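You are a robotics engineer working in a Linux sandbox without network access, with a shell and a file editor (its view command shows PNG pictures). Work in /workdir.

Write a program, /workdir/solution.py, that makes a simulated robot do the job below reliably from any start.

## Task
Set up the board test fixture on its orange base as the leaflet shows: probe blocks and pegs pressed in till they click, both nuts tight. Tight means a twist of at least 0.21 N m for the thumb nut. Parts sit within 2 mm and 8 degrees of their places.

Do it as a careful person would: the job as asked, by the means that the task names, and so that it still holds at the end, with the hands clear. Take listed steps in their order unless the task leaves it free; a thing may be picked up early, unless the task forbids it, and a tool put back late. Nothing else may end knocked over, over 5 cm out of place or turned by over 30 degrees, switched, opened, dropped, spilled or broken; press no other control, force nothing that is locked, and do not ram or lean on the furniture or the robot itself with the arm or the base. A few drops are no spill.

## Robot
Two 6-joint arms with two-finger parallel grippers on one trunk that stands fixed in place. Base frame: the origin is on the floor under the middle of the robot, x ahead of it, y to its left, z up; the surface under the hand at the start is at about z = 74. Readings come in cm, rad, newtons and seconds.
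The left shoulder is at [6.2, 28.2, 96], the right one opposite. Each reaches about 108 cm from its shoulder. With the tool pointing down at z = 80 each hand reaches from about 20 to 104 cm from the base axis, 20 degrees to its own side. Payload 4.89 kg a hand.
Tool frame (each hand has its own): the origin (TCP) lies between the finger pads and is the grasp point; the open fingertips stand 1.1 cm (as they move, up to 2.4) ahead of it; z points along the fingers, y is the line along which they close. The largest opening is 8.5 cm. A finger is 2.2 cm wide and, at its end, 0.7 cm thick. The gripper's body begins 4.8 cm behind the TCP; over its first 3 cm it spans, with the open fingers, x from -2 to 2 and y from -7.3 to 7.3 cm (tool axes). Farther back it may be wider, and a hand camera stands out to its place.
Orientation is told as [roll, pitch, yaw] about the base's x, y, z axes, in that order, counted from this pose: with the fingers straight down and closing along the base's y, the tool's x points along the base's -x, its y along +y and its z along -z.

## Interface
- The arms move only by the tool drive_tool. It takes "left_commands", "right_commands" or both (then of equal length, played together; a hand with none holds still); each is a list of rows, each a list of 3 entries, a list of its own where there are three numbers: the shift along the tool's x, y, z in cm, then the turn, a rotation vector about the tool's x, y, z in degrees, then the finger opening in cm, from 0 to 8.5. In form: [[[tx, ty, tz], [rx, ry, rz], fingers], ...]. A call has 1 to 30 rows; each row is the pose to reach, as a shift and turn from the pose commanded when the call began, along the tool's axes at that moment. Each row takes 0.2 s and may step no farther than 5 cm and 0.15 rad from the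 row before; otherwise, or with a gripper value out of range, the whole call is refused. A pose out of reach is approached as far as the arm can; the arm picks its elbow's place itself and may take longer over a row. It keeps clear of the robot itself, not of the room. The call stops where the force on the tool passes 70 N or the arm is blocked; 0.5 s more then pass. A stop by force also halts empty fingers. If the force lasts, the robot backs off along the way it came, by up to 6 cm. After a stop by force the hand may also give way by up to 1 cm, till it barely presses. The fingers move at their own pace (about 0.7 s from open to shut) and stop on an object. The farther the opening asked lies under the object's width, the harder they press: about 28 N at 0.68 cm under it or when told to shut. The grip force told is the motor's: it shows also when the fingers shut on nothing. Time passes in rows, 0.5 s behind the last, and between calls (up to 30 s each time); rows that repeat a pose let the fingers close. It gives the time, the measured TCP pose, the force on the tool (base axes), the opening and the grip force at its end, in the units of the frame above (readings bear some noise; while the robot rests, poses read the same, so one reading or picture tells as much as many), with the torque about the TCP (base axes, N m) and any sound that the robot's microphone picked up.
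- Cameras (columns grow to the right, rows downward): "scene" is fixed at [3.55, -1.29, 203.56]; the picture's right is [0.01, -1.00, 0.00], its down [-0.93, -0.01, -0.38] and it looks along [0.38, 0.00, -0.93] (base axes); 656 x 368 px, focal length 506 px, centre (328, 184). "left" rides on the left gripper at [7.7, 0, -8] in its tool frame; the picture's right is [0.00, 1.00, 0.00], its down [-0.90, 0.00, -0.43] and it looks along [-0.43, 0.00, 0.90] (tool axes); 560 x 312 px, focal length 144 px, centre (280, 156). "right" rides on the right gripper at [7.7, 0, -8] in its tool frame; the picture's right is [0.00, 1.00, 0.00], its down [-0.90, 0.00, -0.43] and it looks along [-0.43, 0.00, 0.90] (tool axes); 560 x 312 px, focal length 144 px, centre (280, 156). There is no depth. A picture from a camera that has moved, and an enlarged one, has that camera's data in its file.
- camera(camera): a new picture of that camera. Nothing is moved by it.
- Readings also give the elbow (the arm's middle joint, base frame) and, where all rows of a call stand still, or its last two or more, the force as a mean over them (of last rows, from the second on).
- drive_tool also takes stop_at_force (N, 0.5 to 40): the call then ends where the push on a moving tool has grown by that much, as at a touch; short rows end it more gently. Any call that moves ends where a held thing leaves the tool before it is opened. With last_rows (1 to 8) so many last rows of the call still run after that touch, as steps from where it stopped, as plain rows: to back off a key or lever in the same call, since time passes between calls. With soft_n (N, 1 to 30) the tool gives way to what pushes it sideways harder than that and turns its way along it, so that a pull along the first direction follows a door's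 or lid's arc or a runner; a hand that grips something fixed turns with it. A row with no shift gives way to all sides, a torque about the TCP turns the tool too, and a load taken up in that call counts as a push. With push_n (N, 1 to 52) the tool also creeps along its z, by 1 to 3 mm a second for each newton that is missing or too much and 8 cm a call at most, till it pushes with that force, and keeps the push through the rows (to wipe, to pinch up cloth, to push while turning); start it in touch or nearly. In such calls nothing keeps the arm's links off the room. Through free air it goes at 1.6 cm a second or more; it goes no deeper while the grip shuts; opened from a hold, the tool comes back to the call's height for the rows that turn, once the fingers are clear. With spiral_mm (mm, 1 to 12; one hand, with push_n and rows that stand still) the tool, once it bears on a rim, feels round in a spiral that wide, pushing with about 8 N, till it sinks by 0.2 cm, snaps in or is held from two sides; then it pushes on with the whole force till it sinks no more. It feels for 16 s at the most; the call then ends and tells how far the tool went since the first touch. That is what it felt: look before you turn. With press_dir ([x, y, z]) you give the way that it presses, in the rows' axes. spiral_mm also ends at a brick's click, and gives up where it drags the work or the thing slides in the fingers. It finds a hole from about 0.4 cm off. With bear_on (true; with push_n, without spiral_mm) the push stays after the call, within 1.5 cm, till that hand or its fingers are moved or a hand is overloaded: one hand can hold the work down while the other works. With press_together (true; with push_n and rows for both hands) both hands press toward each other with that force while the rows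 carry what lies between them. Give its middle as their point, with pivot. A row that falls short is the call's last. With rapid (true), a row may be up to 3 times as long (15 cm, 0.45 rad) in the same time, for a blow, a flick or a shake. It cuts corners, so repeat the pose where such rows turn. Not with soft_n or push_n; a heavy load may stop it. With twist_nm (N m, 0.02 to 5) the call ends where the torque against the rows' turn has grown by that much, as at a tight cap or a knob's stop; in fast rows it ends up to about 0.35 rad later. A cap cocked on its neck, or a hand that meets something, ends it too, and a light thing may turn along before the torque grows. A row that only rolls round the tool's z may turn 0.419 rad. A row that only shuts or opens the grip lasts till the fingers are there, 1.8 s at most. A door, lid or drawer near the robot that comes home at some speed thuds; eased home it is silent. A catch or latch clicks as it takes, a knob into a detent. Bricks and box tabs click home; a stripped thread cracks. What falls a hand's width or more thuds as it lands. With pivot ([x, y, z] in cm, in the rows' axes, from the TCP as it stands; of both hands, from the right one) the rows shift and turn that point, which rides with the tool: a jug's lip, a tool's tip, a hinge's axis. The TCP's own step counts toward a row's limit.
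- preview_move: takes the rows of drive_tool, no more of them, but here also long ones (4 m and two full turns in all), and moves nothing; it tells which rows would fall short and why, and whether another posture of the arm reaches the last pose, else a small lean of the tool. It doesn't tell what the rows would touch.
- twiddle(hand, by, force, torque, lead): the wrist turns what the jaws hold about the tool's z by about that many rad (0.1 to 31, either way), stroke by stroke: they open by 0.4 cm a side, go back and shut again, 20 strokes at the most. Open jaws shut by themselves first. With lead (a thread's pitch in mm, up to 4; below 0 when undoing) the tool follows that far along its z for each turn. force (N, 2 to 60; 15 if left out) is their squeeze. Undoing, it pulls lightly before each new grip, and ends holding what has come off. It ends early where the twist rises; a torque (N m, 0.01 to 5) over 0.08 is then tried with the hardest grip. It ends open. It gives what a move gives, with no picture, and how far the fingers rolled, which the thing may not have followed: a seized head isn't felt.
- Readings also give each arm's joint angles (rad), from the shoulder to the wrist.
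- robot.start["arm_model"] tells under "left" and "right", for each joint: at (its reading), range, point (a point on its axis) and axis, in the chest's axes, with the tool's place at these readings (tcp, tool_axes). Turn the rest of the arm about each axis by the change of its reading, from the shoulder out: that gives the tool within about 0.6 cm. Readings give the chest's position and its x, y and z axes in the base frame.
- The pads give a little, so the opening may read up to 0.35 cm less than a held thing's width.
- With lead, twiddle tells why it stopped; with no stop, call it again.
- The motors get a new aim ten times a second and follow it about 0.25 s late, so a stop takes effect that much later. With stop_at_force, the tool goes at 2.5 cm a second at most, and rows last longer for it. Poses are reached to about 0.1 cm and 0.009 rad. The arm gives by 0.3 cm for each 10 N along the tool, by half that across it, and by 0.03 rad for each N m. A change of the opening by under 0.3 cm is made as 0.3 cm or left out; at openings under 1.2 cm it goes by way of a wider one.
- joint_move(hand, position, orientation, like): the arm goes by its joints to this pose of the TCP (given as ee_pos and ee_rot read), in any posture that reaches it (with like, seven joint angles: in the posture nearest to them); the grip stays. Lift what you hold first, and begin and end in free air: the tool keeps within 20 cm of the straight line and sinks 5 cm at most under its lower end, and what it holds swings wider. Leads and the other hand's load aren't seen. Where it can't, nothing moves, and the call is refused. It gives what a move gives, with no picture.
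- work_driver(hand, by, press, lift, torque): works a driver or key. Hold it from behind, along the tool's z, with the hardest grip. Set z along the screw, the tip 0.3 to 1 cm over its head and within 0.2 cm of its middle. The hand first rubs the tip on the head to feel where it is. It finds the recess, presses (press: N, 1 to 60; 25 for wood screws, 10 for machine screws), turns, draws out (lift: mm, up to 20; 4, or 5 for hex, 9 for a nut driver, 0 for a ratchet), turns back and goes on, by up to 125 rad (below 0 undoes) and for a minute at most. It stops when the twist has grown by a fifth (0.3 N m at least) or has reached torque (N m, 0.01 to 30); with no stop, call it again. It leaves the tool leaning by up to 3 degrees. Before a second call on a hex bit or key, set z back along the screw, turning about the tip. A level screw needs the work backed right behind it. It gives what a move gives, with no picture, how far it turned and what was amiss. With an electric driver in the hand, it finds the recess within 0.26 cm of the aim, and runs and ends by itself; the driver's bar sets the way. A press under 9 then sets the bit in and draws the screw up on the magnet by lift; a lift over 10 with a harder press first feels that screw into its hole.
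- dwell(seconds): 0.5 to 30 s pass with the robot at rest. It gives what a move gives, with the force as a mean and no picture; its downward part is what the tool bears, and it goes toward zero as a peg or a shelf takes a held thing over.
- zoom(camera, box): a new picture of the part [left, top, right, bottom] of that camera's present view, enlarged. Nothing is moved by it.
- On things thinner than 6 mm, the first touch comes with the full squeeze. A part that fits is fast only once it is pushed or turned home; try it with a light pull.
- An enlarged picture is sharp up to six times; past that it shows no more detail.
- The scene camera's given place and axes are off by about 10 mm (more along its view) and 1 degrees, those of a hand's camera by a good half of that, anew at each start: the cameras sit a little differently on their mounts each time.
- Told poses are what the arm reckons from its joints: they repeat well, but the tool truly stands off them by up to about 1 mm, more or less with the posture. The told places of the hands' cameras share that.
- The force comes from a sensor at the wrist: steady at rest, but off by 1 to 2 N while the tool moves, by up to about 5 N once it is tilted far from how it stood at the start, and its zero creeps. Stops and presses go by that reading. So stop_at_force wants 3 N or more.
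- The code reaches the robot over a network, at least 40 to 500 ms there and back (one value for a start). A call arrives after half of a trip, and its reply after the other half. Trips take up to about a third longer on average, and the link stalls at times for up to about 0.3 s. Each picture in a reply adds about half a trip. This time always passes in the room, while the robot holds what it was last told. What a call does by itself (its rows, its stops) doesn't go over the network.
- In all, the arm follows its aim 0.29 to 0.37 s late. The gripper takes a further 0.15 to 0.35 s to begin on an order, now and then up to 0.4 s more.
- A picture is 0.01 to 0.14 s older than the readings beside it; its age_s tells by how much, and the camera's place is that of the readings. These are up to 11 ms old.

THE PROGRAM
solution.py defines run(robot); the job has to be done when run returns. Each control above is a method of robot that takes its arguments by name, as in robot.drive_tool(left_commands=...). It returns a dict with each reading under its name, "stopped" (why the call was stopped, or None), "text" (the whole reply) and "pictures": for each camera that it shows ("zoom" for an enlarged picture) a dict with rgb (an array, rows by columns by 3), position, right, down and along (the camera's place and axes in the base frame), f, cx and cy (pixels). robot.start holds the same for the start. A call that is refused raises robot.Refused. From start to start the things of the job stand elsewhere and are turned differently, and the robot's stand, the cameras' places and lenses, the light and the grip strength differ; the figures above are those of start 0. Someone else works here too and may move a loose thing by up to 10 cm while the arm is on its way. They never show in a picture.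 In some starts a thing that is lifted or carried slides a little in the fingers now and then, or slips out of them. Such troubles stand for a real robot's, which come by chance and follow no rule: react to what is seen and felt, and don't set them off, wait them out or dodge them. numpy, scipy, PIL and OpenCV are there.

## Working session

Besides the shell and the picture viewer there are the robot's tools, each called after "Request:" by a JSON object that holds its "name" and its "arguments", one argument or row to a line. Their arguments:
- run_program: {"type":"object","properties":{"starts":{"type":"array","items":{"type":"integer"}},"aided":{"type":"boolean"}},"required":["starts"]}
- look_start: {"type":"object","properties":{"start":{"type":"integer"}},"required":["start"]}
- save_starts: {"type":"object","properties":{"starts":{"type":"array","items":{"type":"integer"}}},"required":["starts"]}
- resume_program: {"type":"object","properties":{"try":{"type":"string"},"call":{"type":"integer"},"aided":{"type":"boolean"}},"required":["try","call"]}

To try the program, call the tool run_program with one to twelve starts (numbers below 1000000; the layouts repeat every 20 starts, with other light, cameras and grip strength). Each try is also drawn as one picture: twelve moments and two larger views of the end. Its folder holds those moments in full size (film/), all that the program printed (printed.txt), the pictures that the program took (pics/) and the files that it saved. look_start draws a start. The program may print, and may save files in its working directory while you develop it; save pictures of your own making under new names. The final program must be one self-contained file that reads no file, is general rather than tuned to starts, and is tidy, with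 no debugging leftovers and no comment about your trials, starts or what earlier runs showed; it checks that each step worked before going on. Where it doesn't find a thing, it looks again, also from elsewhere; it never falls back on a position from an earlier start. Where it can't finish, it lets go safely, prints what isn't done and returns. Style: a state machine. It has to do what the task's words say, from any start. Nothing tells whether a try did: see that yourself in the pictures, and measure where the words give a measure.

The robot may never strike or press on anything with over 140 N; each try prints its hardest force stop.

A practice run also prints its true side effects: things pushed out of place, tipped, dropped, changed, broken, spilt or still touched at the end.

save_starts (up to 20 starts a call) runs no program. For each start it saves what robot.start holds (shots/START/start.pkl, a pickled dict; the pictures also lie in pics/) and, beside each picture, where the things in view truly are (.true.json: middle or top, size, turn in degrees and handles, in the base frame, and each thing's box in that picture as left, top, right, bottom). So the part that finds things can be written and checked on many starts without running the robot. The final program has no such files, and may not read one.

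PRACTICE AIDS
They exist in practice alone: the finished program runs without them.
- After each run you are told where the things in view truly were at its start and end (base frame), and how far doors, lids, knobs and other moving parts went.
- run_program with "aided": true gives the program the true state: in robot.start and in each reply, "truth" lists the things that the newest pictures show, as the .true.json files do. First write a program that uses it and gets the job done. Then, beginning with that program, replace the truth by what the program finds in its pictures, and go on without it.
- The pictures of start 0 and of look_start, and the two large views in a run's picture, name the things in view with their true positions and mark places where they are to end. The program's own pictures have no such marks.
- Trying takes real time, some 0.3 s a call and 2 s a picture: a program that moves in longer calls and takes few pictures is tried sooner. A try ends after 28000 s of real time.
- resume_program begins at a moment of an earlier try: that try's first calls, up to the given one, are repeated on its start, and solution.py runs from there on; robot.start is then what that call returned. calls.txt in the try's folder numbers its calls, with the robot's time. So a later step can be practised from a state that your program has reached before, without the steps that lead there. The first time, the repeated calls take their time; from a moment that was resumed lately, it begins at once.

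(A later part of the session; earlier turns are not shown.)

```bash
cd /workdir; cat src/00_head.py src/10_parts.py src/20_vision.py
```

```text
"""Sets up the board test fixture in the order of its leaflet.

Lengths are in cm, angles in rad, and poses are 4 x 4 matrices in the robot's base frame.
A part's own z points up when the part stands as it does in the finished fixture.
"""
import collections
import copy
import enum
import functools
import itertools
import math

import cv2
import numpy as np
from scipy import fft
from scipy.optimize import least_squares
from scipy.spatial.transform import Rotation

# ---------------------------------------------------------------- geometry

UP = np.array([0.0, 0.0, 1.0])
FINGERS_DOWN = np.diag([-1.0, 1.0, -1.0])
PI = math.pi
rad = math.radians
norm = np.linalg.norm


def unit(v):
    v = np.asarray(v, float)
    return v / np.maximum(norm(v, axis=-1, keepdims=True), 1e-12)


def wrap(angle):
    return (angle + PI) % (2 * PI) - PI


def turn(vector):
    return cv2.Rodrigues(np.asarray(vector, float))[0]


def turn_vector(R):
    return Rotation.from_matrix(R).as_rotvec()


def turn_z(angle):
    c, s = math.cos(angle), math.sin(angle)
    return np.array([[c, -s, 0.0], [s, c, 0.0], [0.0, 0.0, 1.0]])


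def turn_onto(a, b):
    """The shortest turn that takes direction a to direction b."""
    a, b = unit(a), unit(b)
    axis = np.cross(a, b)
    return turn(unit(axis) * math.atan2(norm(axis), a @ b))


def angle_between(a, b):
    return math.acos(float(np.clip(unit(a) @ unit(b), -1, 1)))


def pose(p=(0, 0, 0), R=None):
    T = np.eye(4)
    T[:3, 3] = p
    if R is not None:
        T[:3, :3] = R
    return T


def flat(x, y, z, yaw=0.0):
    return pose((x, y, z), turn_z(yaw))


def inverse(T):
    R = T[:3, :3].T
    return pose(-R @ T[:3, 3], R)


def carry(T, points):
    return np.asarray(points, float) @ T[:3, :3].T + T[:3, 3]


def shifted(T, shift):
    return pose(T[:3, 3] + shift, T[:3, :3])


def yaw_of(T):
    return math.atan2(T[1, 0], T[0, 0])


def tilt_of(T):
    return angle_between(T[:3, 2], UP)


def heading(angle):
    return np.array([math.cos(angle), math.sin(angle), 0.0])


def gap(A, B):
    return float(norm(A[:3, 3] - B[:3, 3]))


def hand_turn(yaw, lean=(0.0, 0.0)):
    """Tool axes for fingers down, turned by yaw and then leant about a level rotation vector."""
    return turn((lean[0], lean[1], 0.0)) @ turn_z(yaw) @ FINGERS_DOWN


def yaw_and_lean(R):
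    lean = turn_onto(-UP, R[:, 2])
    return yaw_of(lean.T @ R @ FINGERS_DOWN), turn_vector(lean)[:2]


class Solid:
    """A box, or a cylinder along its z, given by its middle and half sizes."""

    def __init__(self, T, half, is_round=False):
        self.T, self.half, self.is_round = T, np.array(half, float), is_round
        self.reach = float(norm(self.half))

    def moved(self, T):
        return Solid(T @ self.T, self.half, self.is_round)

    def corners(self):
        return carry(self.T, np.array(list(itertools.product((-1, 1), repeat=3))) * self.half)

    def distance(self, points):
        q = (points - self.T[:3, 3]) @ self.T[:3, :3]
        if self.is_round:
            d = np.stack([np.hypot(q[..., 0], q[..., 1]) - self.half[0], np.abs(q[..., 2]) - self.half[2]], -1)
        else:
            d = np.abs(q) - self.half
        return norm(np.maximum(d, 0), axis=-1) + np.minimum(d.max(-1), 0)

    def hides(self, points, eye, shrink=0.03):
        """Which points lie behind this solid as seen from the eye."""
        R, half = self.T[:3, :3], self.half - shrink
        o = (eye - self.T[:3, 3]) @ R
        d = (points - eye) @ R
        d = np.where(np.abs(d) < 1e-9, 1e-9, d)
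        a, b = (-half - o) / d, (half - o) / d
        enter, leave = np.minimum(a, b).max(1), np.maximum(a, b).min(1)
        if self.is_round:
            aa, bb = (d[:, :2] ** 2).sum(1), d[:, :2] @ o[:2]
            root = bb ** 2 - aa * (o[:2] @ o[:2] - half[0] ** 2)
            span = np.sqrt(np.maximum(root, 0))
            enter, leave = np.maximum(enter, (-bb - span) / aa), np.minimum(leave, (-bb + span) / aa)
        return (enter < leave) & (enter < 1) & (leave > 0)


def box(x, y, half_x, half_y, z0, z1):
    return Solid(pose((x, y, (z0 + z1) / 2)), (half_x, half_y, (z1 - z0) / 2))


def rod(x, y, radius, z0, z1):
    return Solid(pose((x, y, (z0 + z1) / 2)), (radius, radius, (z1 - z0) / 2), True)


def moved(solids, T):
    return [s.moved(T) for s in solids]


def clearance(balls, solids, limit=5.0):
    """The least distance from balls (rows of x, y, z, radius) to solids, at most the limit."""
    centres, radii = balls[:, :3], balls[:, 3]
    low, high = (centres - radii[:, None]).min(0), (centres + radii[:, None]).max(0)
    least = limit
    for solid in solids:
        middle = solid.T[:3, 3]
        if norm(middle - np.clip(middle, low, high)) - solid.reach < least:
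            least = min(least, float((solid.distance(centres) - radii).min()))
    return least


def carry_balls(T, balls):
    return np.c_[carry(T, balls[:, :3]), balls[:, 3]]


def lowest(T, balls):
    return float((carry(T, balls[:, :3])[:, 2] - balls[:, 3]).min())

# ---------------------------------------------------------------- the parts' shapes

def ring(x, y, radius, z, count=20):
    a = np.arange(count) * 2 * PI / count
    return np.c_[x + radius * np.cos(a), y + radius * np.sin(a), 0 * a + z, -np.sin(a), np.cos(a), 0 * a]


def line(a, b, step=0.3):
    a, b = np.array(a, float), np.array(b, float)
    count = max(3, round(norm(b - a) / step))
    s = (np.arange(count)[:, None] + 1) / (count + 1)
    return np.c_[a + s * (b - a), np.tile(unit(b - a), (count, 1))]


def frame(x, y, half_x, half_y, z, step=0.3):
    corners = [(x + i * half_x, y + j * half_y, z) for i, j in ((1, 1), (-1, 1), (-1, -1), (1, -1))]
    return np.vstack([line(corners[k - 1], corners[k], step) for k in range(4)])


class Shape:
    """Solids for clearance and hiding; edges (point and tangent) and round flanks for fitting."""

    def __init__(self, solids, edges, flanks=()):
        self.solids, self.edges, self.flanks = solids, np.vstack(edges), flanks
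        self.corners = np.vstack([solid.corners() for solid in solids])
        self.middle = (self.corners.min(0) + self.corners.max(0)) / 2

    def outline(self, eye):
        """The edges that show to an eye given in the shape's own frame."""
        edges = [self.edges]
        away, bearing = math.hypot(eye[0], eye[1]), math.atan2(eye[1], eye[0])
        for radius, z0, z1 in self.flanks:
            if away > 2 * radius:
                for side in (-1, 1):
                    x, y, _ = radius * heading(bearing + side * math.acos(radius / away))
                    edges.append(line((x, y, z0), (x, y, z1), 0.2)[:, :] * [1, 1, 1, side, side, side])
        edges = np.vstack(edges)
        for solid in self.solids:
            edges = edges[~solid.hides(edges[:, :3], eye)]
        return edges


def corners(x, y):
    return [(i * x, j * y) for i in (-1, 1) for j in (-1, 1)]


TABLE_Z = 74.0
BASE_HEIGHT, TRAY_HEIGHT, PLATE_HEIGHT, BRIDGE_REST = 3.2, 3.9, 0.8, 2.8
SLOTS = {"red": (-3.3, 0.8), "yellow": (-1.1, -0.8), "blue": (1.1, 0.8), "green": (3.3, -0.8)}
POST_HOLES = corners(6.0, 2.1)
STUDS = [(-9.2, 0.0), (9.2, 0.0)]
PEG_HOLES = corners(4.0, 1.6)
PADS = [((i - 3.5) * 1.36, j * 1.68) for i in range(8) for j in (-1, 0, 1) if j or abs(i - 3.5) > 1]
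TRAY_ROWS = [(i - 1.5) * 4.6 for i in range(4)]
TRAY_PITCH = 4.5
STUD_TOP, POST_HEIGHT, SLEEVE_LENGTH, BRIDGE_THICK, BOARD_THICK, NUT_THICK = 8.0, 2.4, 5.2, 1.0, 0.2, 1.4

# Origins: the middle of the top face for the base, tray, plate, board, bridge, sleeve, nut and peg;
# the middle of the shoulder that they stand on for the block and post.
BASE = Shape([box(0, 0, 11, 6, -BASE_HEIGHT, 0), box(-8.6, -4.8, 1.5, 0.9, 0, 1.8)]
             + [rod(x, y, 0.4, 0, STUD_TOP) for x, y in STUDS],
             [frame(0, 0, 11, 6, 0, 0.8)] + [frame(x, y, 0.9, 1.5, 0, 0.45) for x, y in SLOTS.values()]
             + [ring(x, y, 0.39, 0, 10) for x, y in POST_HOLES])
TRAY = Shape([box(0, 0, 9.25, 6.75, -TRAY_HEIGHT, 0)],
             [frame(0, 0, 9.25, 6.75, 0, 0.6)] + [ring(x, TRAY_PITCH, 0.36, 0, 10) for x in TRAY_ROWS])
PLATE = Shape([box(0, 0, 5.5, 6, -PLATE_HEIGHT, 0)] + [rod(2.6, y, 0.3, 0, 1.8) for y in (-3, 3)],
              [frame(0, 0, 5.5, 6, 0, 0.6)])
BLOCK = Shape([box(0, 0, 0.65, 1.2, 0, 1.8), box(0, 0, 0.22, 0.66, -0.9, 0), box(0, 0, 0.1, 0.9, 1.8, 2.4)],
              [frame(0, 0, 0.64, 1.19, 1.8, 0.15), frame(0, 0, 0.64, 1.19, 0, 0.3), frame(0, 0, 0.22, 0.65, -0.9)]
              + [line((x, y, 0), (x, y, 1.8), 0.25) for x, y in corners(0.64, 1.19)]
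              + [line((x, y, -0.9), (x, y, 0)) for x, y in corners(0.22, 0.65)])
POST = Shape([rod(0, 0, 0.65, 0, POST_HEIGHT), rod(0, 0, 0.3, -1.1, 0), rod(0, 0, 0.2, POST_HEIGHT, 3.3)],
             [ring(0, 0, 0.63, POST_HEIGHT, 32), ring(0, 0, 0.64, 0, 16)],
             [(0.65, 0, POST_HEIGHT), (0.3, -1.0, 0), (0.2, POST_HEIGHT, 3.0)])
BOARD = Shape([box(0, 0, 6.8, 2.8, -BOARD_THICK, 0), box(0, 0, 1.3, 0.9, 0, 1.3), box(5.9, 0, 0.6, 0.9, 0, 0.7)],
              [frame(0, 0, 6.8, 2.8, 0, 0.6)] + [ring(x, y, 0.28, 0, 8) for x, y in PADS]
              + [ring(x, y, 0.26, 0, 8) for x, y in POST_HOLES])
SLEEVE = Shape([rod(0, 0, 0.9, -SLEEVE_LENGTH, 0)],
               [ring(0, 0, 0.9, z, 28) for z in (0, -SLEEVE_LENGTH)]
               + [ring(0, 0, 0.44, z, 16) for z in (0, -SLEEVE_LENGTH)], [(0.9, -SLEEVE_LENGTH, 0)])
BRIDGE = Shape([box(0, 0, 10.6, 2.6, -BRIDGE_THICK, 0)],
               [frame(0, 0, 10.6, 2.58, 0, 0.6)] + [ring(x, y, 0.47, 0, 16) for x, y in STUDS]
               + [ring(x, y, 0.34, 0, 12) for x, y in PEG_HOLES])
NUT = Shape([rod(0, 0, 1.4, -1.0, 0), rod(0, 0, 0.9, -NUT_THICK, -1.0)],
            [ring(0, 0, 1.39, z, 40) for z in (0, -1.0)] + [ring(0, 0, 0.45, z, 20) for z in (0, -NUT_THICK)]
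            + [ring(0, 0, 0.89, -NUT_THICK, 32)], [(1.39, -1.0, 0)])
PEG = Shape([rod(0, 0, 0.7, -1.4, 0), rod(0, 0, 0.28, -5.0, -1.4)],
            [ring(0, 0, 0.68, 0, 20), ring(0, 0, 0.68, -1.4, 20), ring(0, 0, 0.26, -5.0, 12),
             ring(0, 0, 0.27, -4.65, 12)], [(0.7, -1.4, 0), (0.28, -4.6, -1.4)])
PEG_HEAD = Shape(PEG.solids[:1], [ring(0, 0, 0.68, -0.05, 28), ring(0, 0, 0.69, -1.25, 28)], PEG.flanks[:1])


def lying(height, tilt=90):
    return pose((0, 0, height), turn((0, -rad(tilt), 0)))


def raised(height):
    return pose((0, 0, height))


def angles(span, step):
    return np.radians(np.arange(0, span, step))


class Kind:
    """A sort of thing: its shape, the ways it rests, its colours, and where the fingers take it.

    rests: a pose over the ground with the yaws worth trying, the usual one first.
    marks: a colour with points inside the thing that show it.
    grips: turns about its z, each with the width between the fingers and the half depth across them.
    grip_z: the TCP's height for a grip from above; waist: the height gripped when it lies.
    twins: poses in which it looks and works the same.
    pinches: further grips for tight places when it lies: height, turn from across it, width, depth past its axis.
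    """

    def __init__(self, name, shape, rests, marks, grips=(), grip_z=0.0, waist=None, twins=(), pinches=()):
        self.name, self.shape, self.rests, self.grips, self.pinches = name, shape, rests, grips, pinches
        self.marks = [(colour, np.array(points, float)) for colour, points in marks]
        self.grip_z, self.waist, self.twins = grip_z, waist, [np.eye(4), *twins]
        self.is_round = shape.solids[0].is_round


def all_round(width):
    return [(yaw, width, width / 2) for yaw in angles(360, 15)]


def end_for_end(length):
    return pose((0, 0, -length), turn((PI, 0, 0)))


HALF_TURN = pose(R=turn_z(PI))
BASE_KIND = Kind("base", BASE, [(raised(BASE_HEIGHT), angles(360, 3))],
                 [("orange", [(x, y, 0) for x in (-4, 0, 4, 8.6) for y in (-4.8, 4.8)]),
                  ("dark", [(-9.6, -4.8, 1), (-7.6, -4.8, 1)])])
TRAY_KIND = Kind("tray", TRAY, [(raised(TRAY_HEIGHT), angles(360, 3))],
                 [("cream", [(x, y, 0) for x in (-4.6, 0, 4.6) for y in (2.3, 5.8)])])
PLATE_KIND = Kind("plate", PLATE, [(raised(PLATE_HEIGHT), angles(360, 3))],
                  [("slate", [(x, y, 0) for x, y in corners(4, 4.5)]), ("dark", [(2.6, -3, 0.8), (2.6, 3, 0.8)])])
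BLOCK_KINDS = {colour: Kind(colour + " block", BLOCK,
                            [(raised(0.9), angles(180, 10)), (lying(0.65), angles(360, 10)),
                             (lying(1.2) @ pose(R=turn_z(PI / 2)), angles(360, 10))],
                            [(colour, [(0, y, z) for y in (-0.6, 0.6) for z in (0.5, 1.3)] + [(0, 0, -0.5)])],
                            [(k * PI / 2, *((1.3, 1.2) if k % 2 else (2.4, 0.65))) for k in range(4)], 2.75, 1.25,
                            [HALF_TURN])
               for colour in SLOTS}
POST_KIND = Kind("post", POST, [(raised(1.1), [0]), (lying(0.65), angles(360, 7.5))],
                 [("not dark", [(0, 0, 0.1), (0, 0, 1.2)])], all_round(1.3), 3.2, 1.7,
                 pinches=[(1.1, PI / 2, 4.4, 0.5)])
BOARD_KIND = Kind("board", BOARD, [(raised(BOARD_THICK), angles(180, 3)), (raised(2.0), angles(180, 3))],
                  [("green", [(-5.9, 0, 0), (-3.4, 0.8, 0), (2.7, -0.8, 0)]), ("white", [(5.9, 0, 0.6)])],
                  [(0, 1.8, 0), (PI, 1.8, 0)], 2.75)
SLEEVE_KIND = Kind("sleeve", SLEEVE, [(raised(SLEEVE_LENGTH), [0]), (lying(0.9), angles(180, 7.5))],
                   [("cream", [(x, y, z) for x, y in corners(0.35, 0.35) for z in (-2, -3.5)])], all_round(1.8), -0.3, -1.1,
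                   [end_for_end(SLEEVE_LENGTH)], [(-2.6, PI / 2, 5.2, 0.75), (-2.6, 0, 1.8, 0.75)])
BRIDGE_KIND = Kind("bridge", BRIDGE, [(raised(BRIDGE_REST), angles(180, 2)), (raised(BRIDGE_THICK), angles(180, 2))],
                   [("white", [(x, 0, 0) for x in (-6.5, -2, 2, 6.5)])], [(0, 5.2, 0), (PI, 5.2, 0)], 1.15,
                   twins=[HALF_TURN])
NUT_KIND = Kind("nut", NUT, [(raised(NUT_THICK), [0]), (lying(1.4), angles(360, 10)), (end_for_end(0), [0])],
                [("yellow", [(x, y, -0.5) for x, y in corners(0.65, 0.65)])],
                [(yaw, 2.8, 0.8) for yaw in angles(360, 15)], 1.2, -0.2)
PEG_KIND = Kind("peg", PEG, [(lying(0.866, 83), angles(360, 7.5))],
                [("dark", [(0, 0, -0.4), (0, 0, -1.0)]), ("dark", [(0, 0, -2.2), (0, 0, -3.4)]), ("reddish", [(0, 0, -4.8)])],
                all_round(1.4), 1.25, -0.7,
                pinches=[(-2.5, PI / 2 + skew, 5.05, 0.42) for skew in (0, -0.25, 0.25)] + [(-3.1, 0, 0.56, 0.35)])
SEATED_PEG_KIND = Kind("peg", PEG_HEAD, [], [("dark", [(x, y, -0.6) for x, y in corners(0.33, 0.33)])])


def fingertip(width):
    """How far the fingertips stand ahead of the TCP at this opening."""
    return math.sqrt(32.66 - (width / 2 - 0.55) ** 2) - 3.29


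def hand_solids(width):
    """The fingers and palm in the tool frame, for telling what they hide."""
    tip, y = fingertip(width), width / 2
    solids = [box(0, 0, 2.2, 7.4, -12, -4.7)]
    for side in (-1, 1):
        solids += [box(0, side * (y + 0.35), 1.2, 0.42, tip - 3.8, tip + 0.08),
                   box(0, side * (y + 1.0), 1.2, 0.45, tip - 3.8, tip - 0.55),
                   box(0, side * (y + 2.0), 2.0, 2.1, -5.0, tip - 3.5)]
    return solids


@functools.lru_cache(None)
def hand_balls(width):
    """The whole hand with its camera as balls in the tool frame, for clearance."""
    tip, y = fingertip(width), width / 2
    half = [(x, y + dy, tip, 0.0) for x in (-1.1, -0.55, 0, 0.55, 1.1) for dy in (0, 0.65)]
    half += [(x, y + 0.33, tip - dz, 0.35) for x in (-0.8, 0, 0.8) for dz in (0.35, 0.9, 1.5, 2.1, 2.8, 3.5)]
    half += [(x, y + 0.95, tip - dz, 0.42) for x in (-0.7, 0, 0.7) for dz in (1.1, 1.7, 2.3, 2.9, 3.5)]
    for s in np.linspace(0, 1, 5):
        half += [(x, (y + 2.1) * (1 - s) + 5.9 * s, (tip - 5.0) * (1 - s) + (tip - 9.6) * s, 1.05)
                 for x in (-0.6, 0.6)]
        half += [(x, (y + 0.75) * (1 - s) + 1.4 * s, (tip - 4.5) * (1 - s) - 7.5 * s, 0.85) for x in (-1.2, 0, 1.2)]
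    half += [(0, 1.2, -6.9, 2.2), (0, 3.0, -9.0, 2.0), (-4.0, 0.7, -9.2, 1.8), (-4.0, 0.7, -11.0, 1.8)]
    half += [(x, 0.7, z, 1.15) for x, z in ((8.3, -9.1), (7.4, -9.7), (8.9, -10.5), (7.9, -11.0))]
    half = np.array(half)
    body = [(0, 0, z, 4.0) for z in (-11.5, -14.5, -17.5, -21.0)] + [(5.5, 0, -11.0, 1.2)]
    return np.vstack([half, half * [1, -1, 1, 1], body])


# ---------------------------------------------------------------- pictures and fitting

def sample(image, uv):
    """Bilinear values of an image at pixel places of any array shape."""
    flat_uv = np.clip(uv.reshape(-1, 2) - 0.5, -9999, 9999).astype(np.float32)
    count = len(flat_uv)
    grid = np.zeros((count // 1024 + 1, 1024, 2), np.float32)
    grid.reshape(-1, 2)[:count] = flat_uv
    values = cv2.remap(image, grid, None, cv2.INTER_LINEAR, borderMode=cv2.BORDER_CONSTANT)
    return values.reshape((-1,) + image.shape[2:])[:count].reshape(uv.shape[:-1] + image.shape[2:])


class Lens:
    """What is learnt about one camera: how it truly sits on its mount, and its colour cast."""

    def __init__(self):
        self.offset, self.base_views = np.eye(4), []
        self.gains = np.ones(3, np.float32)


class View:
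    """One picture with its camera's place; screens are the fingers that stand in it."""

    def __init__(self, picture, lens, screens=()):
        self.rgb, self.lens, self.screens = np.asarray(picture["rgb"]), lens, list(screens)
        u, _, vt = np.linalg.svd(np.array([picture["right"], picture["down"], picture["along"]], float).T)
        self.told = pose(picture["position"], u @ vt)
        self.f, self.centre = float(picture["f"]), np.array([picture["cx"], picture["cy"]], float)
        self.size = np.array(self.rgb.shape[1::-1])
        self.tensors, self.smooth = {}, None

    @property
    def T(self):
        return self.told @ self.lens.offset

    @property
    def eye(self):
        return self.T[:3, 3]

    def image(self):
        """The picture without its colour cast, scaled so that the bench is about 1."""
        if self.smooth is None:
            self.smooth = cv2.GaussianBlur(self.rgb.astype(np.float32), (0, 0), 0.7) / 120
        return self.smooth * self.lens.gains

    def project(self, points, T=None):
        T = self.T if T is None else T
        q = (points - T[:3, 3]) @ T[:3, :3]
        return q[..., :2] / np.maximum(q[..., 2:], 1e-3) * self.f + self.centre

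    def ray(self, uv):
        uv = (np.asarray(uv, float) - self.centre) / self.f
        return np.concatenate([uv, np.ones(uv.shape[:-1] + (1,))], -1) @ self.T[:3, :3].T

    def on_level(self, uv, z):
        d = self.ray(uv)
        return self.eye + d * ((z - self.eye[2]) / d[..., 2:])

    def scale(self, point):
        """Pixels for one cm at a point."""
        T = self.T
        return self.f / max((point - T[:3, 3]) @ T[:3, 2], 1.0)

    def shows(self, points, solids=(), margin=2):
        points = np.atleast_2d(points)
        uv, eye = self.project(points), self.eye
        seen = ((uv > margin) & (uv < self.size - margin)).all(-1)
        for solid in itertools.chain(self.screens, solids):
            if seen.any():
                seen &= ~solid.hides(points, eye)
        return seen

    def colours(self, points):
        return sample(self.image(), self.project(points))

    def glares(self, points):
        return sample(self.rgb, self.project(points)).max(-1) > 248

    def outline(self, shape, T, solids=()):
        """World points and tangents of the shape's edges that show in this picture."""
        edges = shape.outline(carry(inverse(T), self.eye))
        points, tangents = carry(T, edges[:, :3]), edges[:, 3:] @ T[:3, :3].T
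        seen = self.shows(points, solids, 4) if len(points) else np.zeros(0, bool)
        return points[seen], tangents[seen]

    def normals(self, points, tangents):
        uv = self.project(points)
        t = unit(self.project(points + 0.01 * tangents) - uv)
        return uv, np.stack([t[..., 1], -t[..., 0]], -1)

    def edge_strength(self, uv, n, blur):
        """From 0 to 1: how well an edge with these normals shows at these pixels."""
        blur = max(1, round(blur * 2)) / 2
        if blur not in self.tensors:
            image = cv2.GaussianBlur(np.sqrt(self.image() + 0.02), (0, 0), blur)
            gain = math.hypot(blur, 1.2) * 2.5 / 8
            gx, gy = (cv2.Sobel(image, cv2.CV_32F, k, 1 - k) * gain for k in (1, 0))
            self.tensors[blur] = np.stack([(gx * gx).mean(2), (gx * gy).mean(2), (gy * gy).mean(2)], -1)
        t = sample(self.tensors[blur], uv)
        across = t[..., 0] * n[..., 0] ** 2 + 2 * t[..., 1] * n[..., 0] * n[..., 1] + t[..., 2] * n[..., 1] ** 2
        step = np.sqrt(np.maximum(across - 2 * (t[..., 0] + t[..., 2] - across), 0))
        return step / (step + 0.08)

    def find_edges(self, points, tangents, reach):
        """For each model point the picture's edge within reach (pixels): place, normal, weight."""
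        uv, n = self.normals(points, tangents)
        s = np.arange(-reach - 1.5, reach + 1.6, 0.5)
        along = np.stack([-n[:, 1], n[:, 0]], -1)
        grid = uv[:, None] + s[None, :, None] * n[:, None]
        image = self.image()
        profile = sum(sample(image, grid + k * along[:, None]) for k in (-1.5, 0, 1.5)) / 3
        step, s = norm(profile[:, 4:] - profile[:, :-4], axis=2), s[2:-2]
        peak = (step[:, 1:-1] >= step[:, :-2]) & (step[:, 1:-1] > step[:, 2:])
        worth = np.where(peak, np.sqrt(step[:, 1:-1]) * (1 - 0.5 * (s[1:-1] / (reach + 1)) ** 2), 0)
        k, rows = worth.argmax(1) + 1, np.arange(len(uv))
        a, b, c = step[rows, k - 1], step[rows, k], step[rows, k + 1]
        offset = s[k] + 0.25 * np.clip((a - c) / np.minimum(a - 2 * b + c, -1e-6), -1, 1)
        inside = ((grid[:, [0, -1]] > 1) & (grid[:, [0, -1]] < self.size - 1)).all((1, 2))
        weight = np.clip((b - 0.04) / 0.15, 0, 1) * (worth.max(1) > 0) * inside
        return uv + offset[:, None] * n, n, weight


def snap(view, shape, T, radius, solids=(), normal=UP):
    """The pose, slid by up to radius in the plane with this normal, where the edges show best."""
    points, tangents = view.outline(shape, T, solids)
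    if len(points) < 8:
        return T
    keep = slice(None, None, len(points) // 120 + 1)
    uv, n = view.normals(points[keep], tangents[keep])
    middle = points.mean(0)
    reach = radius * view.scale(middle)
    step = max(1.0, reach / 16)
    s = np.arange(-round(reach / step), round(reach / step) + 1) * step
    shifts = np.stack(np.meshgrid(s, s), -1).reshape(-1, 2)
    score = view.edge_strength(uv + shifts[:, None], n, 0.6 * step + 0.4).mean(1)
    ray = view.ray(view.project(middle) + shifts[np.argmax(score - 0.02 * norm(shifts, axis=1) / reach)])
    return shifted(T, view.eye + ray * ((middle - view.eye) @ normal) / (ray @ normal) - middle)


ANY_WAY = (3, 3, 3, 0.5, 0.5, 0.5)
ON_LEVEL = (3, 3, 0, 0, 0, 0.5)


def fit(views, shape, T, freedom, solids=(), reaches=(0.25, 0.12, 0.06, 0.04), axes=np.eye(3)):
    """Fits a pose to the pictures' edges; gives it with the share of the edges that agree.

    Freedom tells how far the pose may be off along and about the axes; 0 fixes that way.
    """
    freedom, total, share = np.array(freedom, float), np.zeros(6), 0.0
    free = freedom > 0
    for reach in reaches:
        found = []
        for view in views:
            points, tangents = view.outline(shape, T, solids)
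            if len(points) >= 6:
                pixels = max(2.0, reach * view.scale(points.mean(0)))
                found.append((view, carry(inverse(T), points), pixels) + view.find_edges(points, tangents, pixels))
        if not found:
            return T, 0.0
        for _ in range(4):
            rows, misses, weights, agree = [], [], [], []
            for view, own, pixels, uv, n, weight in found:
                C, points = view.T, carry(T, own)
                q = (points - C[:3, 3]) @ C[:3, :3]
                miss = ((q[:, :2] / q[:, 2:] * view.f + view.centre - uv) * n).sum(1)
                g = (np.c_[n, -(n * q[:, :2]).sum(1) / q[:, 2]] * view.f / q[:, 2:]) @ C[:3, :3].T
                rows.append(np.c_[g @ axes, np.cross(points - T[:3, 3], g) @ axes])
                misses.append(miss)
                weights.append(weight / (1 + (miss / (0.3 * pixels)) ** 2) ** 2 * min(1.0, 30 / len(miss)))
                agree.append((weight > 0.1) & (np.abs(miss) < max(1.0, 0.03 * view.f / q[:, 2].mean())))
            J, miss, w = np.vstack(rows)[:, free], np.concatenate(misses), np.concatenate(weights)
            prior = 1 / freedom[free] ** 2
            step = np.zeros(6)
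            step[free] = -np.linalg.solve(J.T @ (J * w[:, None]) + np.diag(prior), J.T @ (w * miss) + prior * total[free])
            total += step
            T = pose(T[:3, 3] + axes @ step[:3], turn(axes @ step[3:]) @ T[:3, :3])
            share = float(np.concatenate(agree).mean())
    return T, share


def calibrate(views, base):
    """Finds how a hand camera sits on its mount from its views of the base; gives the base's pose or None."""
    lens = views[0].lens

    def unpack(x):
        return pose(x[:3], turn(x[3:6])), flat(x[6], x[7], TABLE_Z + BASE_HEIGHT, x[8])

    def misses(x):
        offset, T = unpack(x)
        edges = [((view.project(carry(T, own), view.told @ offset) - uv) * n).sum(1) * weight
                 for view, own, uv, n, weight in found]
        return np.concatenate(edges + [x[:3], x[3:6] / 0.01])

    x = np.r_[np.zeros(6), base[:2, 3], yaw_of(base)]
    for radius, reaches in ((2.0, (0.6, 0.45, 0.3, 0.2)), (1.0, (0.3, 0.2)), (0.4, (0.2,))):
        found = []
        for view in views:
            T = snap(view, BASE, base, radius)
            T, _ = fit([view], BASE, T, (3, 3, 2, 0.02, 0.02, 0.1), reaches=reaches)
            T, share = fit([view], BASE, T, (1, 1, 1, 0.1, 0.1, 0.1))
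            points, tangents = view.outline(BASE, T)
            if share > 0.6 and len(points) > 120 and gap(T, base) < 2 * radius:
                found.append((view, carry(inverse(T), points)) + view.find_edges(points, tangents, 2.0))
        if len(found) < 2:
            return None
        best = least_squares(misses, x, loss="soft_l1", f_scale=0.5)
        x = best.x
        lens.offset, base = unpack(x)
    yaws = [yaw_and_lean(view.tool[:3, :3])[0] for view, *_ in found]
    return base if len(found) >= 4 and np.ptp(yaws) > 1.1 and np.median(np.abs(best.fun)) < 1.0 else None
```

```bash
cd /workdir; cat src/30_find.py src/35_bench.py
```

```text
# ---------------------------------------------------------------- finding the parts

# Each colour as ramps: its hue with the spread, then saturation and value as (none, full) or (none, full, full, none).
COLOURS = {"red": ((358, 12), (0.2, 0.4), (0.15, 0.3)),
           "orange": ((21, 11), (0.2, 0.4), (0.15, 0.3)),
           "yellow": ((47, 13), (0.2, 0.4), (0.15, 0.3)),
           "green": ((135, 32), (0.2, 0.4), (0.15, 0.3)),
           "blue": ((220, 25), (0.2, 0.4), (0.15, 0.3)),
           "reddish": ((3, 20), (0.1, 0.3), (0.1, 0.2)),
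           "cream": ((42, 30), (0.02, 0.07, 0.3, 0.45), (0.45, 0.7)),
           "white": (None, (-1, 0, 0.2, 0.35), (0.7, 1.0)),
           "slate": (None, (-1, 0, 0.15, 0.3), (-1, 0, 0.95, 1.15)),
           "dark": (None, (-1, 0), (-1, 0, 0.62, 0.85)),
           "not dark": (None, (-1, 0), (0.45, 0.7))}


def likeness(rgb, colour):
    """From 0 to 1: how much the values look like a named colour."""
    hsv = cv2.cvtColor(np.maximum(rgb, 1e-4).astype(np.float32).reshape(1, -1, 3), cv2.COLOR_RGB2HSV).reshape(rgb.shape)
    hue, *ramps = COLOURS[colour]
    like = 1.0 if hue is None else np.clip(1.5 - np.abs((hsv[..., 0] - hue[0] + 180) % 360 - 180) / hue[1], 0, 1)
    for k, ramp in enumerate(ramps, 1):
        like = like * np.interp(hsv[..., k], ramp, (0, 1, 1, 0)[:len(ramp)])
    return like


def balance(views, base):
    """Takes a camera's colour cast and exposure out, by the bench around the base."""
    grid = np.array([(x, y, 0) for x in range(-20, 12) for y in range(-34, 36)]) + (*base[:2, 3], TABLE_Z)
    colours = np.vstack([view.colours(grid[view.shows(grid)]) for view in views if view.shows(grid).any()])
    tints = colours / np.maximum(colours.mean(1, keepdims=True), 0.01)
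    off = norm(tints - np.median(tints, 0), axis=1)
    views[0].lens.gains *= (0.97, 1.01, 1.02) / np.median(colours[off <= max(0.05, np.percentile(off, 20))], 0)


def blobs(mask, least=1):
    """Middles and areas of a mask's patches."""
    _, _, stats, middles = cv2.connectedComponentsWithStats(mask.astype(np.uint8))
    keep = stats[1:, 4] >= least
    return middles[1:][keep] + 0.5, stats[1:, 4][keep]


def colour_spots(view, colour, z, low, high):
    """Places at height z of the patches of a colour whose area lies between low and high (cm2)."""
    middles, areas = blobs(likeness(view.image(), colour) > 0.5, 3)
    spots = []
    for uv, area in zip(middles, areas):
        if view.ray(uv)[2] < -0.3:
            p, px, py = view.on_level(uv + np.array([[0, 0], [1, 0], [0, 1]]), z)
            if low < area * norm(np.cross(px - p, py - p)) < high:
                spots.append(p)
    return spots


def find_base(view, table):
    """The base's pose from its coloured slot marks, or None."""
    z = table + BASE_HEIGHT
    spots = {colour: colour_spots(view, colour, z, 1.5, 9) for colour in ("green", "blue", "yellow")}
    marks = {colour: [(x + i, y + j, 0) for i, j in corners(0.62, 1.15)] for colour, (x, y) in SLOTS.items()}
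    marks["orange"] = [(x, y, 0) for x in (-6, -3, 0, 3, 6, 9.5) for y in (-4.5, 4.5)]
    best, best_score = None, 0.6
    for one, other in itertools.combinations(spots, 2):
        own = np.subtract(SLOTS[other], SLOTS[one])
        for a, b in itertools.product(spots[one], spots[other]):
            if abs(norm(b - a) / norm(own) - 1) < 0.2:
                yaw = math.atan2(b[1] - a[1], b[0] - a[0]) - math.atan2(own[1], own[0])
                T = pose((a + b) / 2 - turn_z(yaw) @ np.r_[np.add(SLOTS[one], SLOTS[other]) / 2, 0], turn_z(yaw))
                score = np.mean([likeness(view.colours(carry(T, p)), colour).mean() for colour, p in marks.items()])
                if score > best_score:
                    best, best_score = T, score
    if best is None:
        return None
    return fit([view], BASE, best, (3, 3, 1, 0, 0, 0.5), reaches=(0.6, 0.4, 0.25, 0.15))[0]


class Chart:
    """A grid over a part of the bench, on which pictures are laid as seen from above."""

    def __init__(self, low, high, pitch=0.15):
        self.low, self.pitch = np.array(low[:2], float), pitch
        x, y = (np.arange(low[k], high[k], pitch) for k in (0, 1))
        self.xy = np.stack(np.meshgrid(x, y, indexing="ij"), -1)
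        self.size = self.xy.shape[:2]

    def cells(self, points):
        return np.round((np.asarray(points)[..., :2] - self.low) / self.pitch).astype(int)

    def covers(self, points):
        """The cells under the points' hull."""
        mask = np.zeros(self.size, np.uint8)
        cv2.fillConvexPoly(mask, cv2.convexHull(self.cells(points)[:, ::-1].astype(np.int32)), 1)
        return mask > 0

    def ground(self, supports):
        """The height of what a thing would rest on, for each cell."""
        z = np.full(self.size, TABLE_Z)
        for solid in supports:
            points = solid.corners()
            z = np.where(self.covers(points), np.maximum(z, points[:, 2].max()), z)
        return z

    def layers(self, views, z, solids):
        """For each view that shows some of the surface z: its window, colours and weights."""
        points = np.dstack([self.xy, np.broadcast_to(z, self.size)])
        coarse = points[::5, ::5]
        for view in views:
            seen = view.shows(coarse.reshape(-1, 3), solids, 6).reshape(coarse.shape[:2])
            if seen.sum() > 20:
                weight = seen * (unit(view.eye - coarse)[..., 2] ** 2 * view.f / norm(view.eye - coarse, axis=-1)) ** 2
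                weight = cv2.erode(weight.astype(np.float32), np.ones((2, 2)))
                i, j = np.nonzero(seen)
                window = np.s_[5 * i.min():5 * i.max() + 1, 5 * j.min():5 * j.max() + 1]
                yield window, view.colours(points[window]), weight.repeat(5, 0).repeat(5, 1)[window]

    def mosaic(self, views, z, solids):
        """The colours on the surface z, and which cells were seen."""
        colours, total = np.zeros(self.size + (3,), np.float32), np.zeros(self.size, np.float32)
        for window, layer, weight in self.layers(views, z, solids):
            colours[window] += layer * weight[..., None] ** 2
            total[window] += weight ** 2
        return colours / np.maximum(total, 1e-6)[..., None], total > 0

    def patches(self, mask, least):
        """The places of each patch of the mask that is at least so large (cm2), the largest first."""
        count, labels, stats, _ = cv2.connectedComponentsWithStats(mask.astype(np.uint8))
        order = sorted(range(1, count), key=lambda k: -stats[k, 4])
        return [self.xy[labels == k] for k in order if stats[k, 4] * self.pitch ** 2 >= least]

    def edge_field(self, views, z, solids):
        """The edges on the surface z as complex numbers: strength, and twice the normal's angle."""
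        field, total = np.zeros(self.size, np.complex64), np.zeros(self.size, np.float32)
        for window, colours, weight in self.layers(views, z, solids):
            image = cv2.GaussianBlur(np.sqrt(colours + 0.02), (0, 0), 0.6)
            slope = cv2.Sobel(image, cv2.CV_32F, 0, 1) + 1j * cv2.Sobel(image, cv2.CV_32F, 1, 0)
            edge = (slope ** 2).mean(2)
            step = np.sqrt(np.abs(edge)) / 3
            field[window] += weight * edge / (9 * (step + 1e-6) * (step + 0.05))
            total[window] += weight
        return field / np.maximum(total, 1e-6)


def sweep(chart, views, shape, rest, yaws, ground, solids, count):
    """The poses that best match the pictures' edges, of a shape that rests as given at any place and yaw."""
    middle = carry(rest, shape.middle)
    edges = shape.outline(carry(inverse(rest), middle + (0, 0.01, 500)))
    points, tangents = carry(rest, edges[:, :3]), edges[:, 3:] @ rest[:3, :3].T
    level = np.median(points[:, 2])
    keep = (np.abs(points[:, 2] - level) < 0.7) & (np.abs(tangents[:, 2]) < 0.9)
    points, angles = points[keep] - middle, np.arctan2(tangents[keep, 1], tangents[keep, 0])
    size = [fft.next_fast_len(n) for n in chart.size]
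    spectrum = fft.fft2(chart.edge_field(views, ground + level, solids), size)
    best, best_yaw = np.zeros(size, np.float32), np.zeros(size, np.float32)
    for yaw in yaws:
        pattern = np.zeros(size, np.complex64)
        cells = np.round((points @ turn_z(yaw).T)[:, :2] / chart.pitch).astype(int) % size
        np.add.at(pattern, tuple(cells.T), -np.exp(2j * (angles + yaw)) / len(angles))
        score = fft.ifft2(spectrum * fft.fft2(pattern).conj()).real
        best_yaw[score > best] = yaw
        best = np.maximum(best, score)
    best = best[:chart.size[0], :chart.size[1]]
    peaks = np.argwhere((best == cv2.dilate(best, np.ones((7, 7)))) & (best > 0.15))
    peaks = peaks[np.argsort(-best[tuple(peaks.T)])][:count]
    return [(float(best[i, j]), flat(*chart.xy[i, j], ground[i, j], best_yaw[i, j]) @ shifted(rest, -middle * (1, 1, 0)))
            for i, j in peaks]


def best_views(views, point, count):
    """The views that show a point largest."""
    showing = [view for view in views if view.shows(point, margin=12)[0]]
    return sorted(showing, key=lambda view: norm(view.eye - point) / view.f)[:count]


def colour_match(views, kind, T, solids):
    """From 0 to 1: how well the kind's colours show at this pose."""
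    matches = []
    for colour, own in kind.marks:
        points = carry(T, own)
        seen = [(view, view.shows(points, solids)) for view in views]
        likes = [np.maximum(likeness(view.colours(points[shown]), colour), 0.7 * view.glares(points[shown])).mean()
                 for view, shown in seen if shown.any()]
        matches.append(np.mean(sorted(likes)[len(likes) // 2:]) if likes else 0.5)
    return float(np.mean(matches))


def edge_match(views, shape, T, solids):
    """From 0 to 1: how well the shape's edges show at this pose; less where most of them are out of sight."""
    strengths, in_sight = [], 0.0
    for view in views:
        points, tangents = view.outline(shape, T, solids)
        if len(points) >= 6:
            strengths.append(view.edge_strength(*view.normals(points, tangents), 1.0))
            in_sight = max(in_sight, len(points) / len(shape.outline(carry(inverse(T), view.eye))))
    return float(np.concatenate(strengths).mean()) * min(1.0, in_sight / 0.6) ** 2 if strengths else 0.0


def board_guesses(views):
    """Poses of the board, at any tilt, from the corners of its green; glare may hide one end."""
    for view in views:
        image = view.image()
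        green = (likeness(image, "green") > 0.5) & (image[..., 1] - image[..., 2] > 0.4 * (image[..., 1] - image[..., 0]))
        green = cv2.morphologyEx(green.astype(np.uint8), cv2.MORPH_CLOSE, np.ones((5, 5)))
        for contour in cv2.findContours(green, cv2.RETR_EXTERNAL, cv2.CHAIN_APPROX_SIMPLE)[0]:
            hull = cv2.convexHull(contour)
            if len(hull) < 4 or cv2.contourArea(contour) < max(300, 0.4 * cv2.contourArea(hull)):
                continue
            uv = cv2.approxPolyN(hull.astype(np.float32), 4).reshape(-1, 2) + 0.5
            if len(uv) != 4 or view.ray(uv)[:, 2].max() > -0.2:
                continue
            places = view.on_level(uv, TABLE_Z + 2)
            sides = np.roll(places, -1, 0) - places
            order = np.arange(4) if np.cross(sides[0], sides[1])[2] < 0 else np.arange(4)[::-1]
            if norm(places[order[1]] - places[order[0]]) > norm(places[order[2]] - places[order[1]]):
                order = np.roll(order, 1)
            if not 35 < norm(np.cross(sides[0], sides[1])) < 140:
                continue
            rays = ((uv[order] - view.centre) / view.f).astype(float)
            for low, high in ((-6.8, 6.8), (-4.5, 6.8), (-6.8, 4.5)):
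                own = np.array([(high, 2.8, 0), (high, -2.8, 0), (low, -2.8, 0), (low, 2.8, 0)])
                for spin, shift in zip(*cv2.solvePnPGeneric(own, rays, np.eye(3), None, flags=cv2.SOLVEPNP_IPPE)[1:3]):
                    T = view.T @ pose(shift.ravel(), turn(spin))
                    if np.isfinite(T).all() and tilt_of(T) < 0.9 and -3 < T[2, 3] - TABLE_Z < 11:
                        T, share = fit([view], BOARD, T, ANY_WAY, reaches=(0.5, 0.35, 0.2, 0.1))
                        if share > 0.55 and tilt_of(T) < 0.9:
                            yield T

# ---------------------------------------------------------------- what lies on the bench

TABLE = Solid(pose((60, 0, TABLE_Z - 5)), (200, 200, 5))
SUPERSTRUCTURE = box(0, 0, 10.6, 2.6, 0, 7.7)  # the room that the finished fixture takes over its base
LEAFLET_LEAN = rad(28)
TALL_CLUTTER, LOW_CLUTTER = 24.0, 2.1
LIKELY, PRESENT, SURE = 0.28, 0.4, 0.52


class Thing:
    """One thing of a kind at a pose."""

    def __init__(self, kind, T, score=1.0):
        self.kind, self.T, self.score = kind, T, score

    @property
    def solids(self):
        return moved(self.kind.shape.solids, self.T)

    @property
    def middle(self):
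        return carry(self.T, self.kind.shape.middle)

    @property
    def bottom(self):
        return lowest(np.eye(4), self.balls())

    def span(self, margin):
        """Points that a picture of the thing has to hold."""
        points = carry(self.T, self.kind.shape.corners)
        return np.vstack([points + margin * step for step in np.vstack([np.eye(3), -np.eye(3)])[[0, 1, 3, 4]]])

    def top(self, margin):
        """The corners of the top of its first solid, with a margin."""
        solid = self.solids[0]
        return carry(solid.T, [(x, y, solid.half[2]) for x, y in corners(*(solid.half[:2] + margin))])

    def balls(self, count=None):
        """The thing's first so many solids as balls that fill them."""
        balls = []
        for solid in self.solids[:count]:
            radius = max(solid.half.min(), 0.2)
            spans = [np.linspace(-room, room, 1 + math.ceil(room / max(radius, 0.8)))
                     for room in np.maximum(solid.half - radius, 0)]
            balls += [np.r_[carry(solid.T, point), radius] for point in itertools.product(*spans)]
        return np.array(balls)


def slab(points, height):
    """The upright box over some places on the bench."""
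    (x, y), size, angle = cv2.minAreaRect(points.astype(np.float32))
    if np.prod(np.ptp(points, axis=0)) < 1.2 * np.prod(size):
        (x, y), size, angle = (points.min(0) + points.max(0)) / 2, np.ptp(points, axis=0), 0
    return Solid(flat(x, y, TABLE_Z + height / 2, rad(angle)), (size[0] / 2, size[1] / 2, height / 2))


def leaning_sheet(points):
    """The leaflet, from the places that it covers: it leans away from the straight near edge of them."""
    near = np.array([(points[points[:, 1] == y, 0].min(), y) for y in np.unique(points[:, 1])[::3]])
    lines = [(a, unit(b - a)) for a, b in zip(near, near[len(near) // 4:])]
    offs = [np.abs((near - a) @ (-d[1], d[0])) for a, d in lines]
    foot = near[max(offs, key=lambda off: (off < 0.5).sum()) < 0.5]
    along = unit(np.r_[np.polyfit(foot[:, 1], foot[:, 0], 1)[0], 1, 0])
    up = np.cross(along, UP) * math.sin(LEAFLET_LEAN) + UP * math.cos(LEAFLET_LEAN)
    T = pose((*(foot[0] + foot[-1]) / 2, TABLE_Z), np.c_[np.cross(along, up), along, up])
    return box(2, 0, 2.3, max(22.0, norm(foot[-1] - foot[0]) / 2 + 1), 0, 32).moved(T)


class Bench:
    """The fixture with what is fitted to it, the loose things, and all else that is in the way."""

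    def __init__(self, base):
        self.base, self.fitted, self.loose = base, [], []
        self.clutter, self.rests, self.free_spots, self.refuted = [], [], [], []
        self.chart = Chart(base[:3, 3] - (36, 48, 0), base[:3, 3] + (32, 58, 0))

    def fixture(self):
        """The base with the fitted parts as one shape."""
        edges = [np.c_[carry(part.T, part.kind.shape.edges[:, :3]), part.kind.shape.edges[:, 3:] @ part.T[:3, :3].T]
                 for part in self.fitted if part.kind in (BOARD_KIND, BRIDGE_KIND)]
        return Shape(BASE.solids + [solid for part in self.fitted for solid in part.solids], [BASE.edges] + edges[-1:])

    def solids(self, but=None):
        return moved(self.fixture().solids, self.base) + [solid for thing in self.loose if thing is not but
                                                          for solid in thing.solids]

    def obstacles(self, but=None, bold=False):
        """All that is in the way of taking a thing; low clutter can't be as high as marked where that thing lies."""
        return self.solids(but) + [solid for solid in self.clutter + self.rests if solid.half[2] > LOW_CLUTTER
                                   or not (bold or but and clearance(but.balls(1), [solid]) < -0.1)]

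    def all_of(self, kind):
        return [thing for thing in self.loose if thing.kind is kind]

    def sockets(self, kind):
        """The tray's places in which parts of a kind stand."""
        row = 0 if kind is POST_KIND else -TRAY_PITCH if kind.shape is BLOCK else None
        return [tray.T @ flat(x, row, 0, PI / 2) for tray in self.all_of(TRAY_KIND) for x in TRAY_ROWS if row is not None]

    def ground(self):
        """The height of the level tops on which a small part can lie."""
        tops = [BASE.solids[0].moved(self.base)]
        tops += [part.solids[0].moved(self.base) for part in self.fitted if part.kind in (BOARD_KIND, BRIDGE_KIND)]
        tops += [thing.solids[0] for thing in self.loose if thing.kind in (TRAY_KIND, PLATE_KIND, BRIDGE_KIND)]
        return self.chart.ground(tops)

    def rate(self, views, kind, T, freedom, solids, shape=None):
        """A thing near this pose, fitted to the pictures and scored by its edges and colours."""
        shape = shape or kind.shape
        views = best_views(views, carry(T, shape.middle), 4)
        T, share = fit(views, shape, T, freedom, solids, reaches=(0.3, 0.2, 0.1))
        ways = [T, T @ HALF_TURN] if kind in (BASE_KIND, BOARD_KIND, PLATE_KIND) else [T]
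        colours = [colour_match(views, kind, way, solids) for way in ways]
        score = math.sqrt(share * edge_match(views, shape, T, solids)) * max(colours)
        thing = Thing(kind, ways[int(np.argmax(colours))], score)
        thing.score *= 0.6 ** sum(kind is other and norm(place - thing.middle) < 1.0 for other, place in self.refuted)
        return thing

    def candidates(self, views, kind, count, ground):
        solids = self.solids()
        sockets = self.sockets(kind)
        found = [self.rate(views, kind, T, (0.1, 0.1, 0, 0, 0, 0.02), solids) for T in sockets]
        for rest, yaws in kind.rests:
            if sum(thing.score > SURE for thing in found) < count:
                found += [self.rate(views, kind, T, ON_LEVEL, solids)
                          for _, T in sweep(self.chart, views, kind.shape, rest, yaws, ground, solids, 2 * count + 6)]
        if kind is BOARD_KIND:
            found += [self.rate(views, kind, T, ANY_WAY, solids) for T in board_guesses(views)]
        return found

    def accept(self, candidates, counts):
        """Takes the best candidates that don't overlap what is known."""
        for thing in sorted(candidates, key=lambda one: -one.score):
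            if thing.score > LIKELY and len(self.all_of(thing.kind)) < counts[thing.kind]:
                doubtful = self.rests + self.clutter if thing.score < 0.36 else []
                if clearance(thing.balls(1), self.solids() + doubtful) > -0.45:
                    self.loose.append(thing)

    def follow_base(self, views, radius=0.0):
        """Fits the base anew near its known pose; tells whether it was there."""
        shape, solids = self.fixture(), [solid for thing in self.loose for solid in thing.solids]
        T = snap(views[0], shape, self.base, radius, solids) if radius else self.base
        T, share = fit(views, shape, T, ON_LEVEL, solids, reaches=(0.4, 0.25, 0.12, 0.06))
        if share > 0.5:
            self.base = T
        return share > 0.5

    def follow_fixture(self, views, radius):
        """As follow_base, and fits the bridge as well, since it has some play on its studs."""
        if not self.follow_base(views, radius):
            return False
        for part in self.fitted:
            if part.kind is BRIDGE_KIND:
                above = [solid for other in self.fitted if other.T[2, 3] > part.T[2, 3] for solid in other.solids]
                T, share = fit(views, BRIDGE, self.base @ part.T, (0.3, 0.3, 0, 0, 0, 0.02),
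                               moved(above + BASE.solids, self.base))
                part.T = inverse(self.base) @ T if share > 0.5 else part.T
        return True

    def refit(self, thing, views):
        """Fits a loose thing anew from close by; tells whether it is still there."""
        kind, solids = thing.kind, self.solids(thing)
        starts = [thing.T] + [thing.T @ end_for_end(NUT_THICK)] * (kind is NUT_KIND)
        starts += [snap(views[-1], kind.shape, T, 0.8, solids) for T in starts]
        freedoms = {(1, 1, 0, 0, 0, 0.3): 1.0 if kind is BOARD_KIND else 1.2}
        if len(views) > 1 or kind is BOARD_KIND:
            freedoms[ANY_WAY] = 1.0
        found = [(self.rate(views, kind, T, freedom, solids), freedom) for T in starts for freedom in freedoms]
        best, freedom = max(found, key=lambda one: one[0].score * freedoms[one[1]] * (one[0].bottom > TABLE_Z - 0.3))
        if best.score < LIKELY or norm(best.middle - thing.middle) > 1.5:
            return False
        T = fit(views, kind.shape, best.T, freedom, solids, reaches=(0.08, 0.05))[0]
        if kind.is_round and T[:3, 2] @ thing.T[:3, 2] > 0:
            T[:3, :3] = turn_onto(thing.T[:3, 2], T[:3, 2]) @ thing.T[:3, :3]
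        thing.T, thing.score = T, best.score
        return True

    def misfit(self, thing, views):
        """Fits a part that should be in its place, and gives how far off it is; None if it isn't there."""
        place, solids = thing.T, self.solids()
        kind, heights = (SEATED_PEG_KIND, 6) if thing.kind is PEG_KIND else (thing.kind, 3)
        found = [self.rate(views, kind, shifted(place, 0.45 * k * UP), (0.1, 0.1, 0.5, 0, 0, 0.05), solids)
                 for k in range(heights)]
        best = max(found, key=lambda one: one.score)
        thing.score = best.score
        if best.score < PRESENT or (kind is BOARD_KIND and best.T[:3, 0] @ place[:3, 0] < 0):
            return None
        thing.T = best.T
        return gap(best.T, place)

    def lift(self, thing):
        """Notes that a thing has been taken up; the rest that a large one lay on stays behind."""
        self.loose.remove(thing)
        if thing.kind in (BOARD_KIND, BRIDGE_KIND) and thing.T[2, 3] > TABLE_Z + 1.5 and gap(thing.T, self.base) > 9:
            self.rests.append(box(0, 0, 7.4, 2.7, 0, LOW_CLUTTER).moved(flat(*thing.T[:2, 3], TABLE_Z, yaw_of(thing.T))))

    def take_stock(self, views, counts):
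        """Finds the fixture and the loose things anew; counts tells how many of each kind are still loose."""
        self.loose, table = [], self.chart.ground([])
        if not self.follow_base(best_views(views, self.base[:3, 3], 4)):
            found = [self.rate(views, BASE_KIND, T, ON_LEVEL, [], self.fixture())
                     for _, T in sweep(self.chart, views, self.fixture(), *BASE_KIND.rests[0], table, [], 5)]
            self.base = max(found, key=lambda one: one.score).T if found else self.base
        large = [TRAY_KIND, BRIDGE_KIND, PLATE_KIND, BOARD_KIND]
        counts = {TRAY_KIND: 1, PLATE_KIND: 1, **counts}
        for kind in large:
            if counts.get(kind):
                self.accept(self.candidates(views, kind, 1, table), counts)
        ground = self.ground()
        self.accept([thing for kind, count in counts.items() if count and kind not in large
                     for thing in self.candidates(views, kind, count, ground)], counts)
        self.map_clutter(views)

    def map_clutter(self, views):
        """Marks large things that aren't parts as obstacles, and notes where the bench is bare."""
        chart, solids = self.chart, self.solids()
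        colours, seen = chart.mosaic(views, TABLE_Z, solids)
        known = np.any([chart.covers(solid.corners()) for solid in solids], 0)
        other = seen & (cv2.dilate(known.astype(np.uint8), np.ones((5, 5))) == 0)
        value, whole = colours.max(2), np.ones((9, 9))
        white = other & ((value > 1.6) | ((value > 1.15) & (colours[..., 0] > colours[..., 2])))
        white = cv2.morphologyEx(cv2.medianBlur(white.astype(np.uint8), 3), cv2.MORPH_CLOSE, whole)
        self.clutter = [leaning_sheet(points) if np.ptp(points[:, 1]) > 30 else slab(points, TALL_CLUTTER)
                        for points in chart.patches(white, 30) if points[:, 0].mean() > self.base[0, 3]]
        nearby = cv2.medianBlur(np.clip(np.where(other, value, 1.0) * 100, 0, 255).astype(np.uint8), 151) / 100
        tint = colours / np.maximum(colours.mean(2, keepdims=True), 0.01)
        dark = other & (value < 0.75 * nearby) & (np.ptp(tint, axis=2) < 0.12)
        self.clutter += [slab(points, LOW_CLUTTER)
                         for points in chart.patches(cv2.morphologyEx(dark.astype(np.uint8), cv2.MORPH_OPEN, whole), 8)
                         if np.ptp(points, axis=0).max() < 20 and min(cv2.minAreaRect(points.astype(np.float32))[1]) > 1.9]
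        bare = other & (np.abs(value / np.maximum(nearby, 0.1) - 1) < 0.2) & (norm(tint - (0.97, 1.01, 1.02), axis=2) < 0.06)
        room = cv2.distanceTransform(np.pad(cv2.medianBlur(bare.astype(np.uint8), 3), 1), cv2.DIST_L2, 3)[1:-1, 1:-1]
        self.free_spots = chart.xy[::14, ::14][room[::14, ::14] * chart.pitch > 4.0]
```

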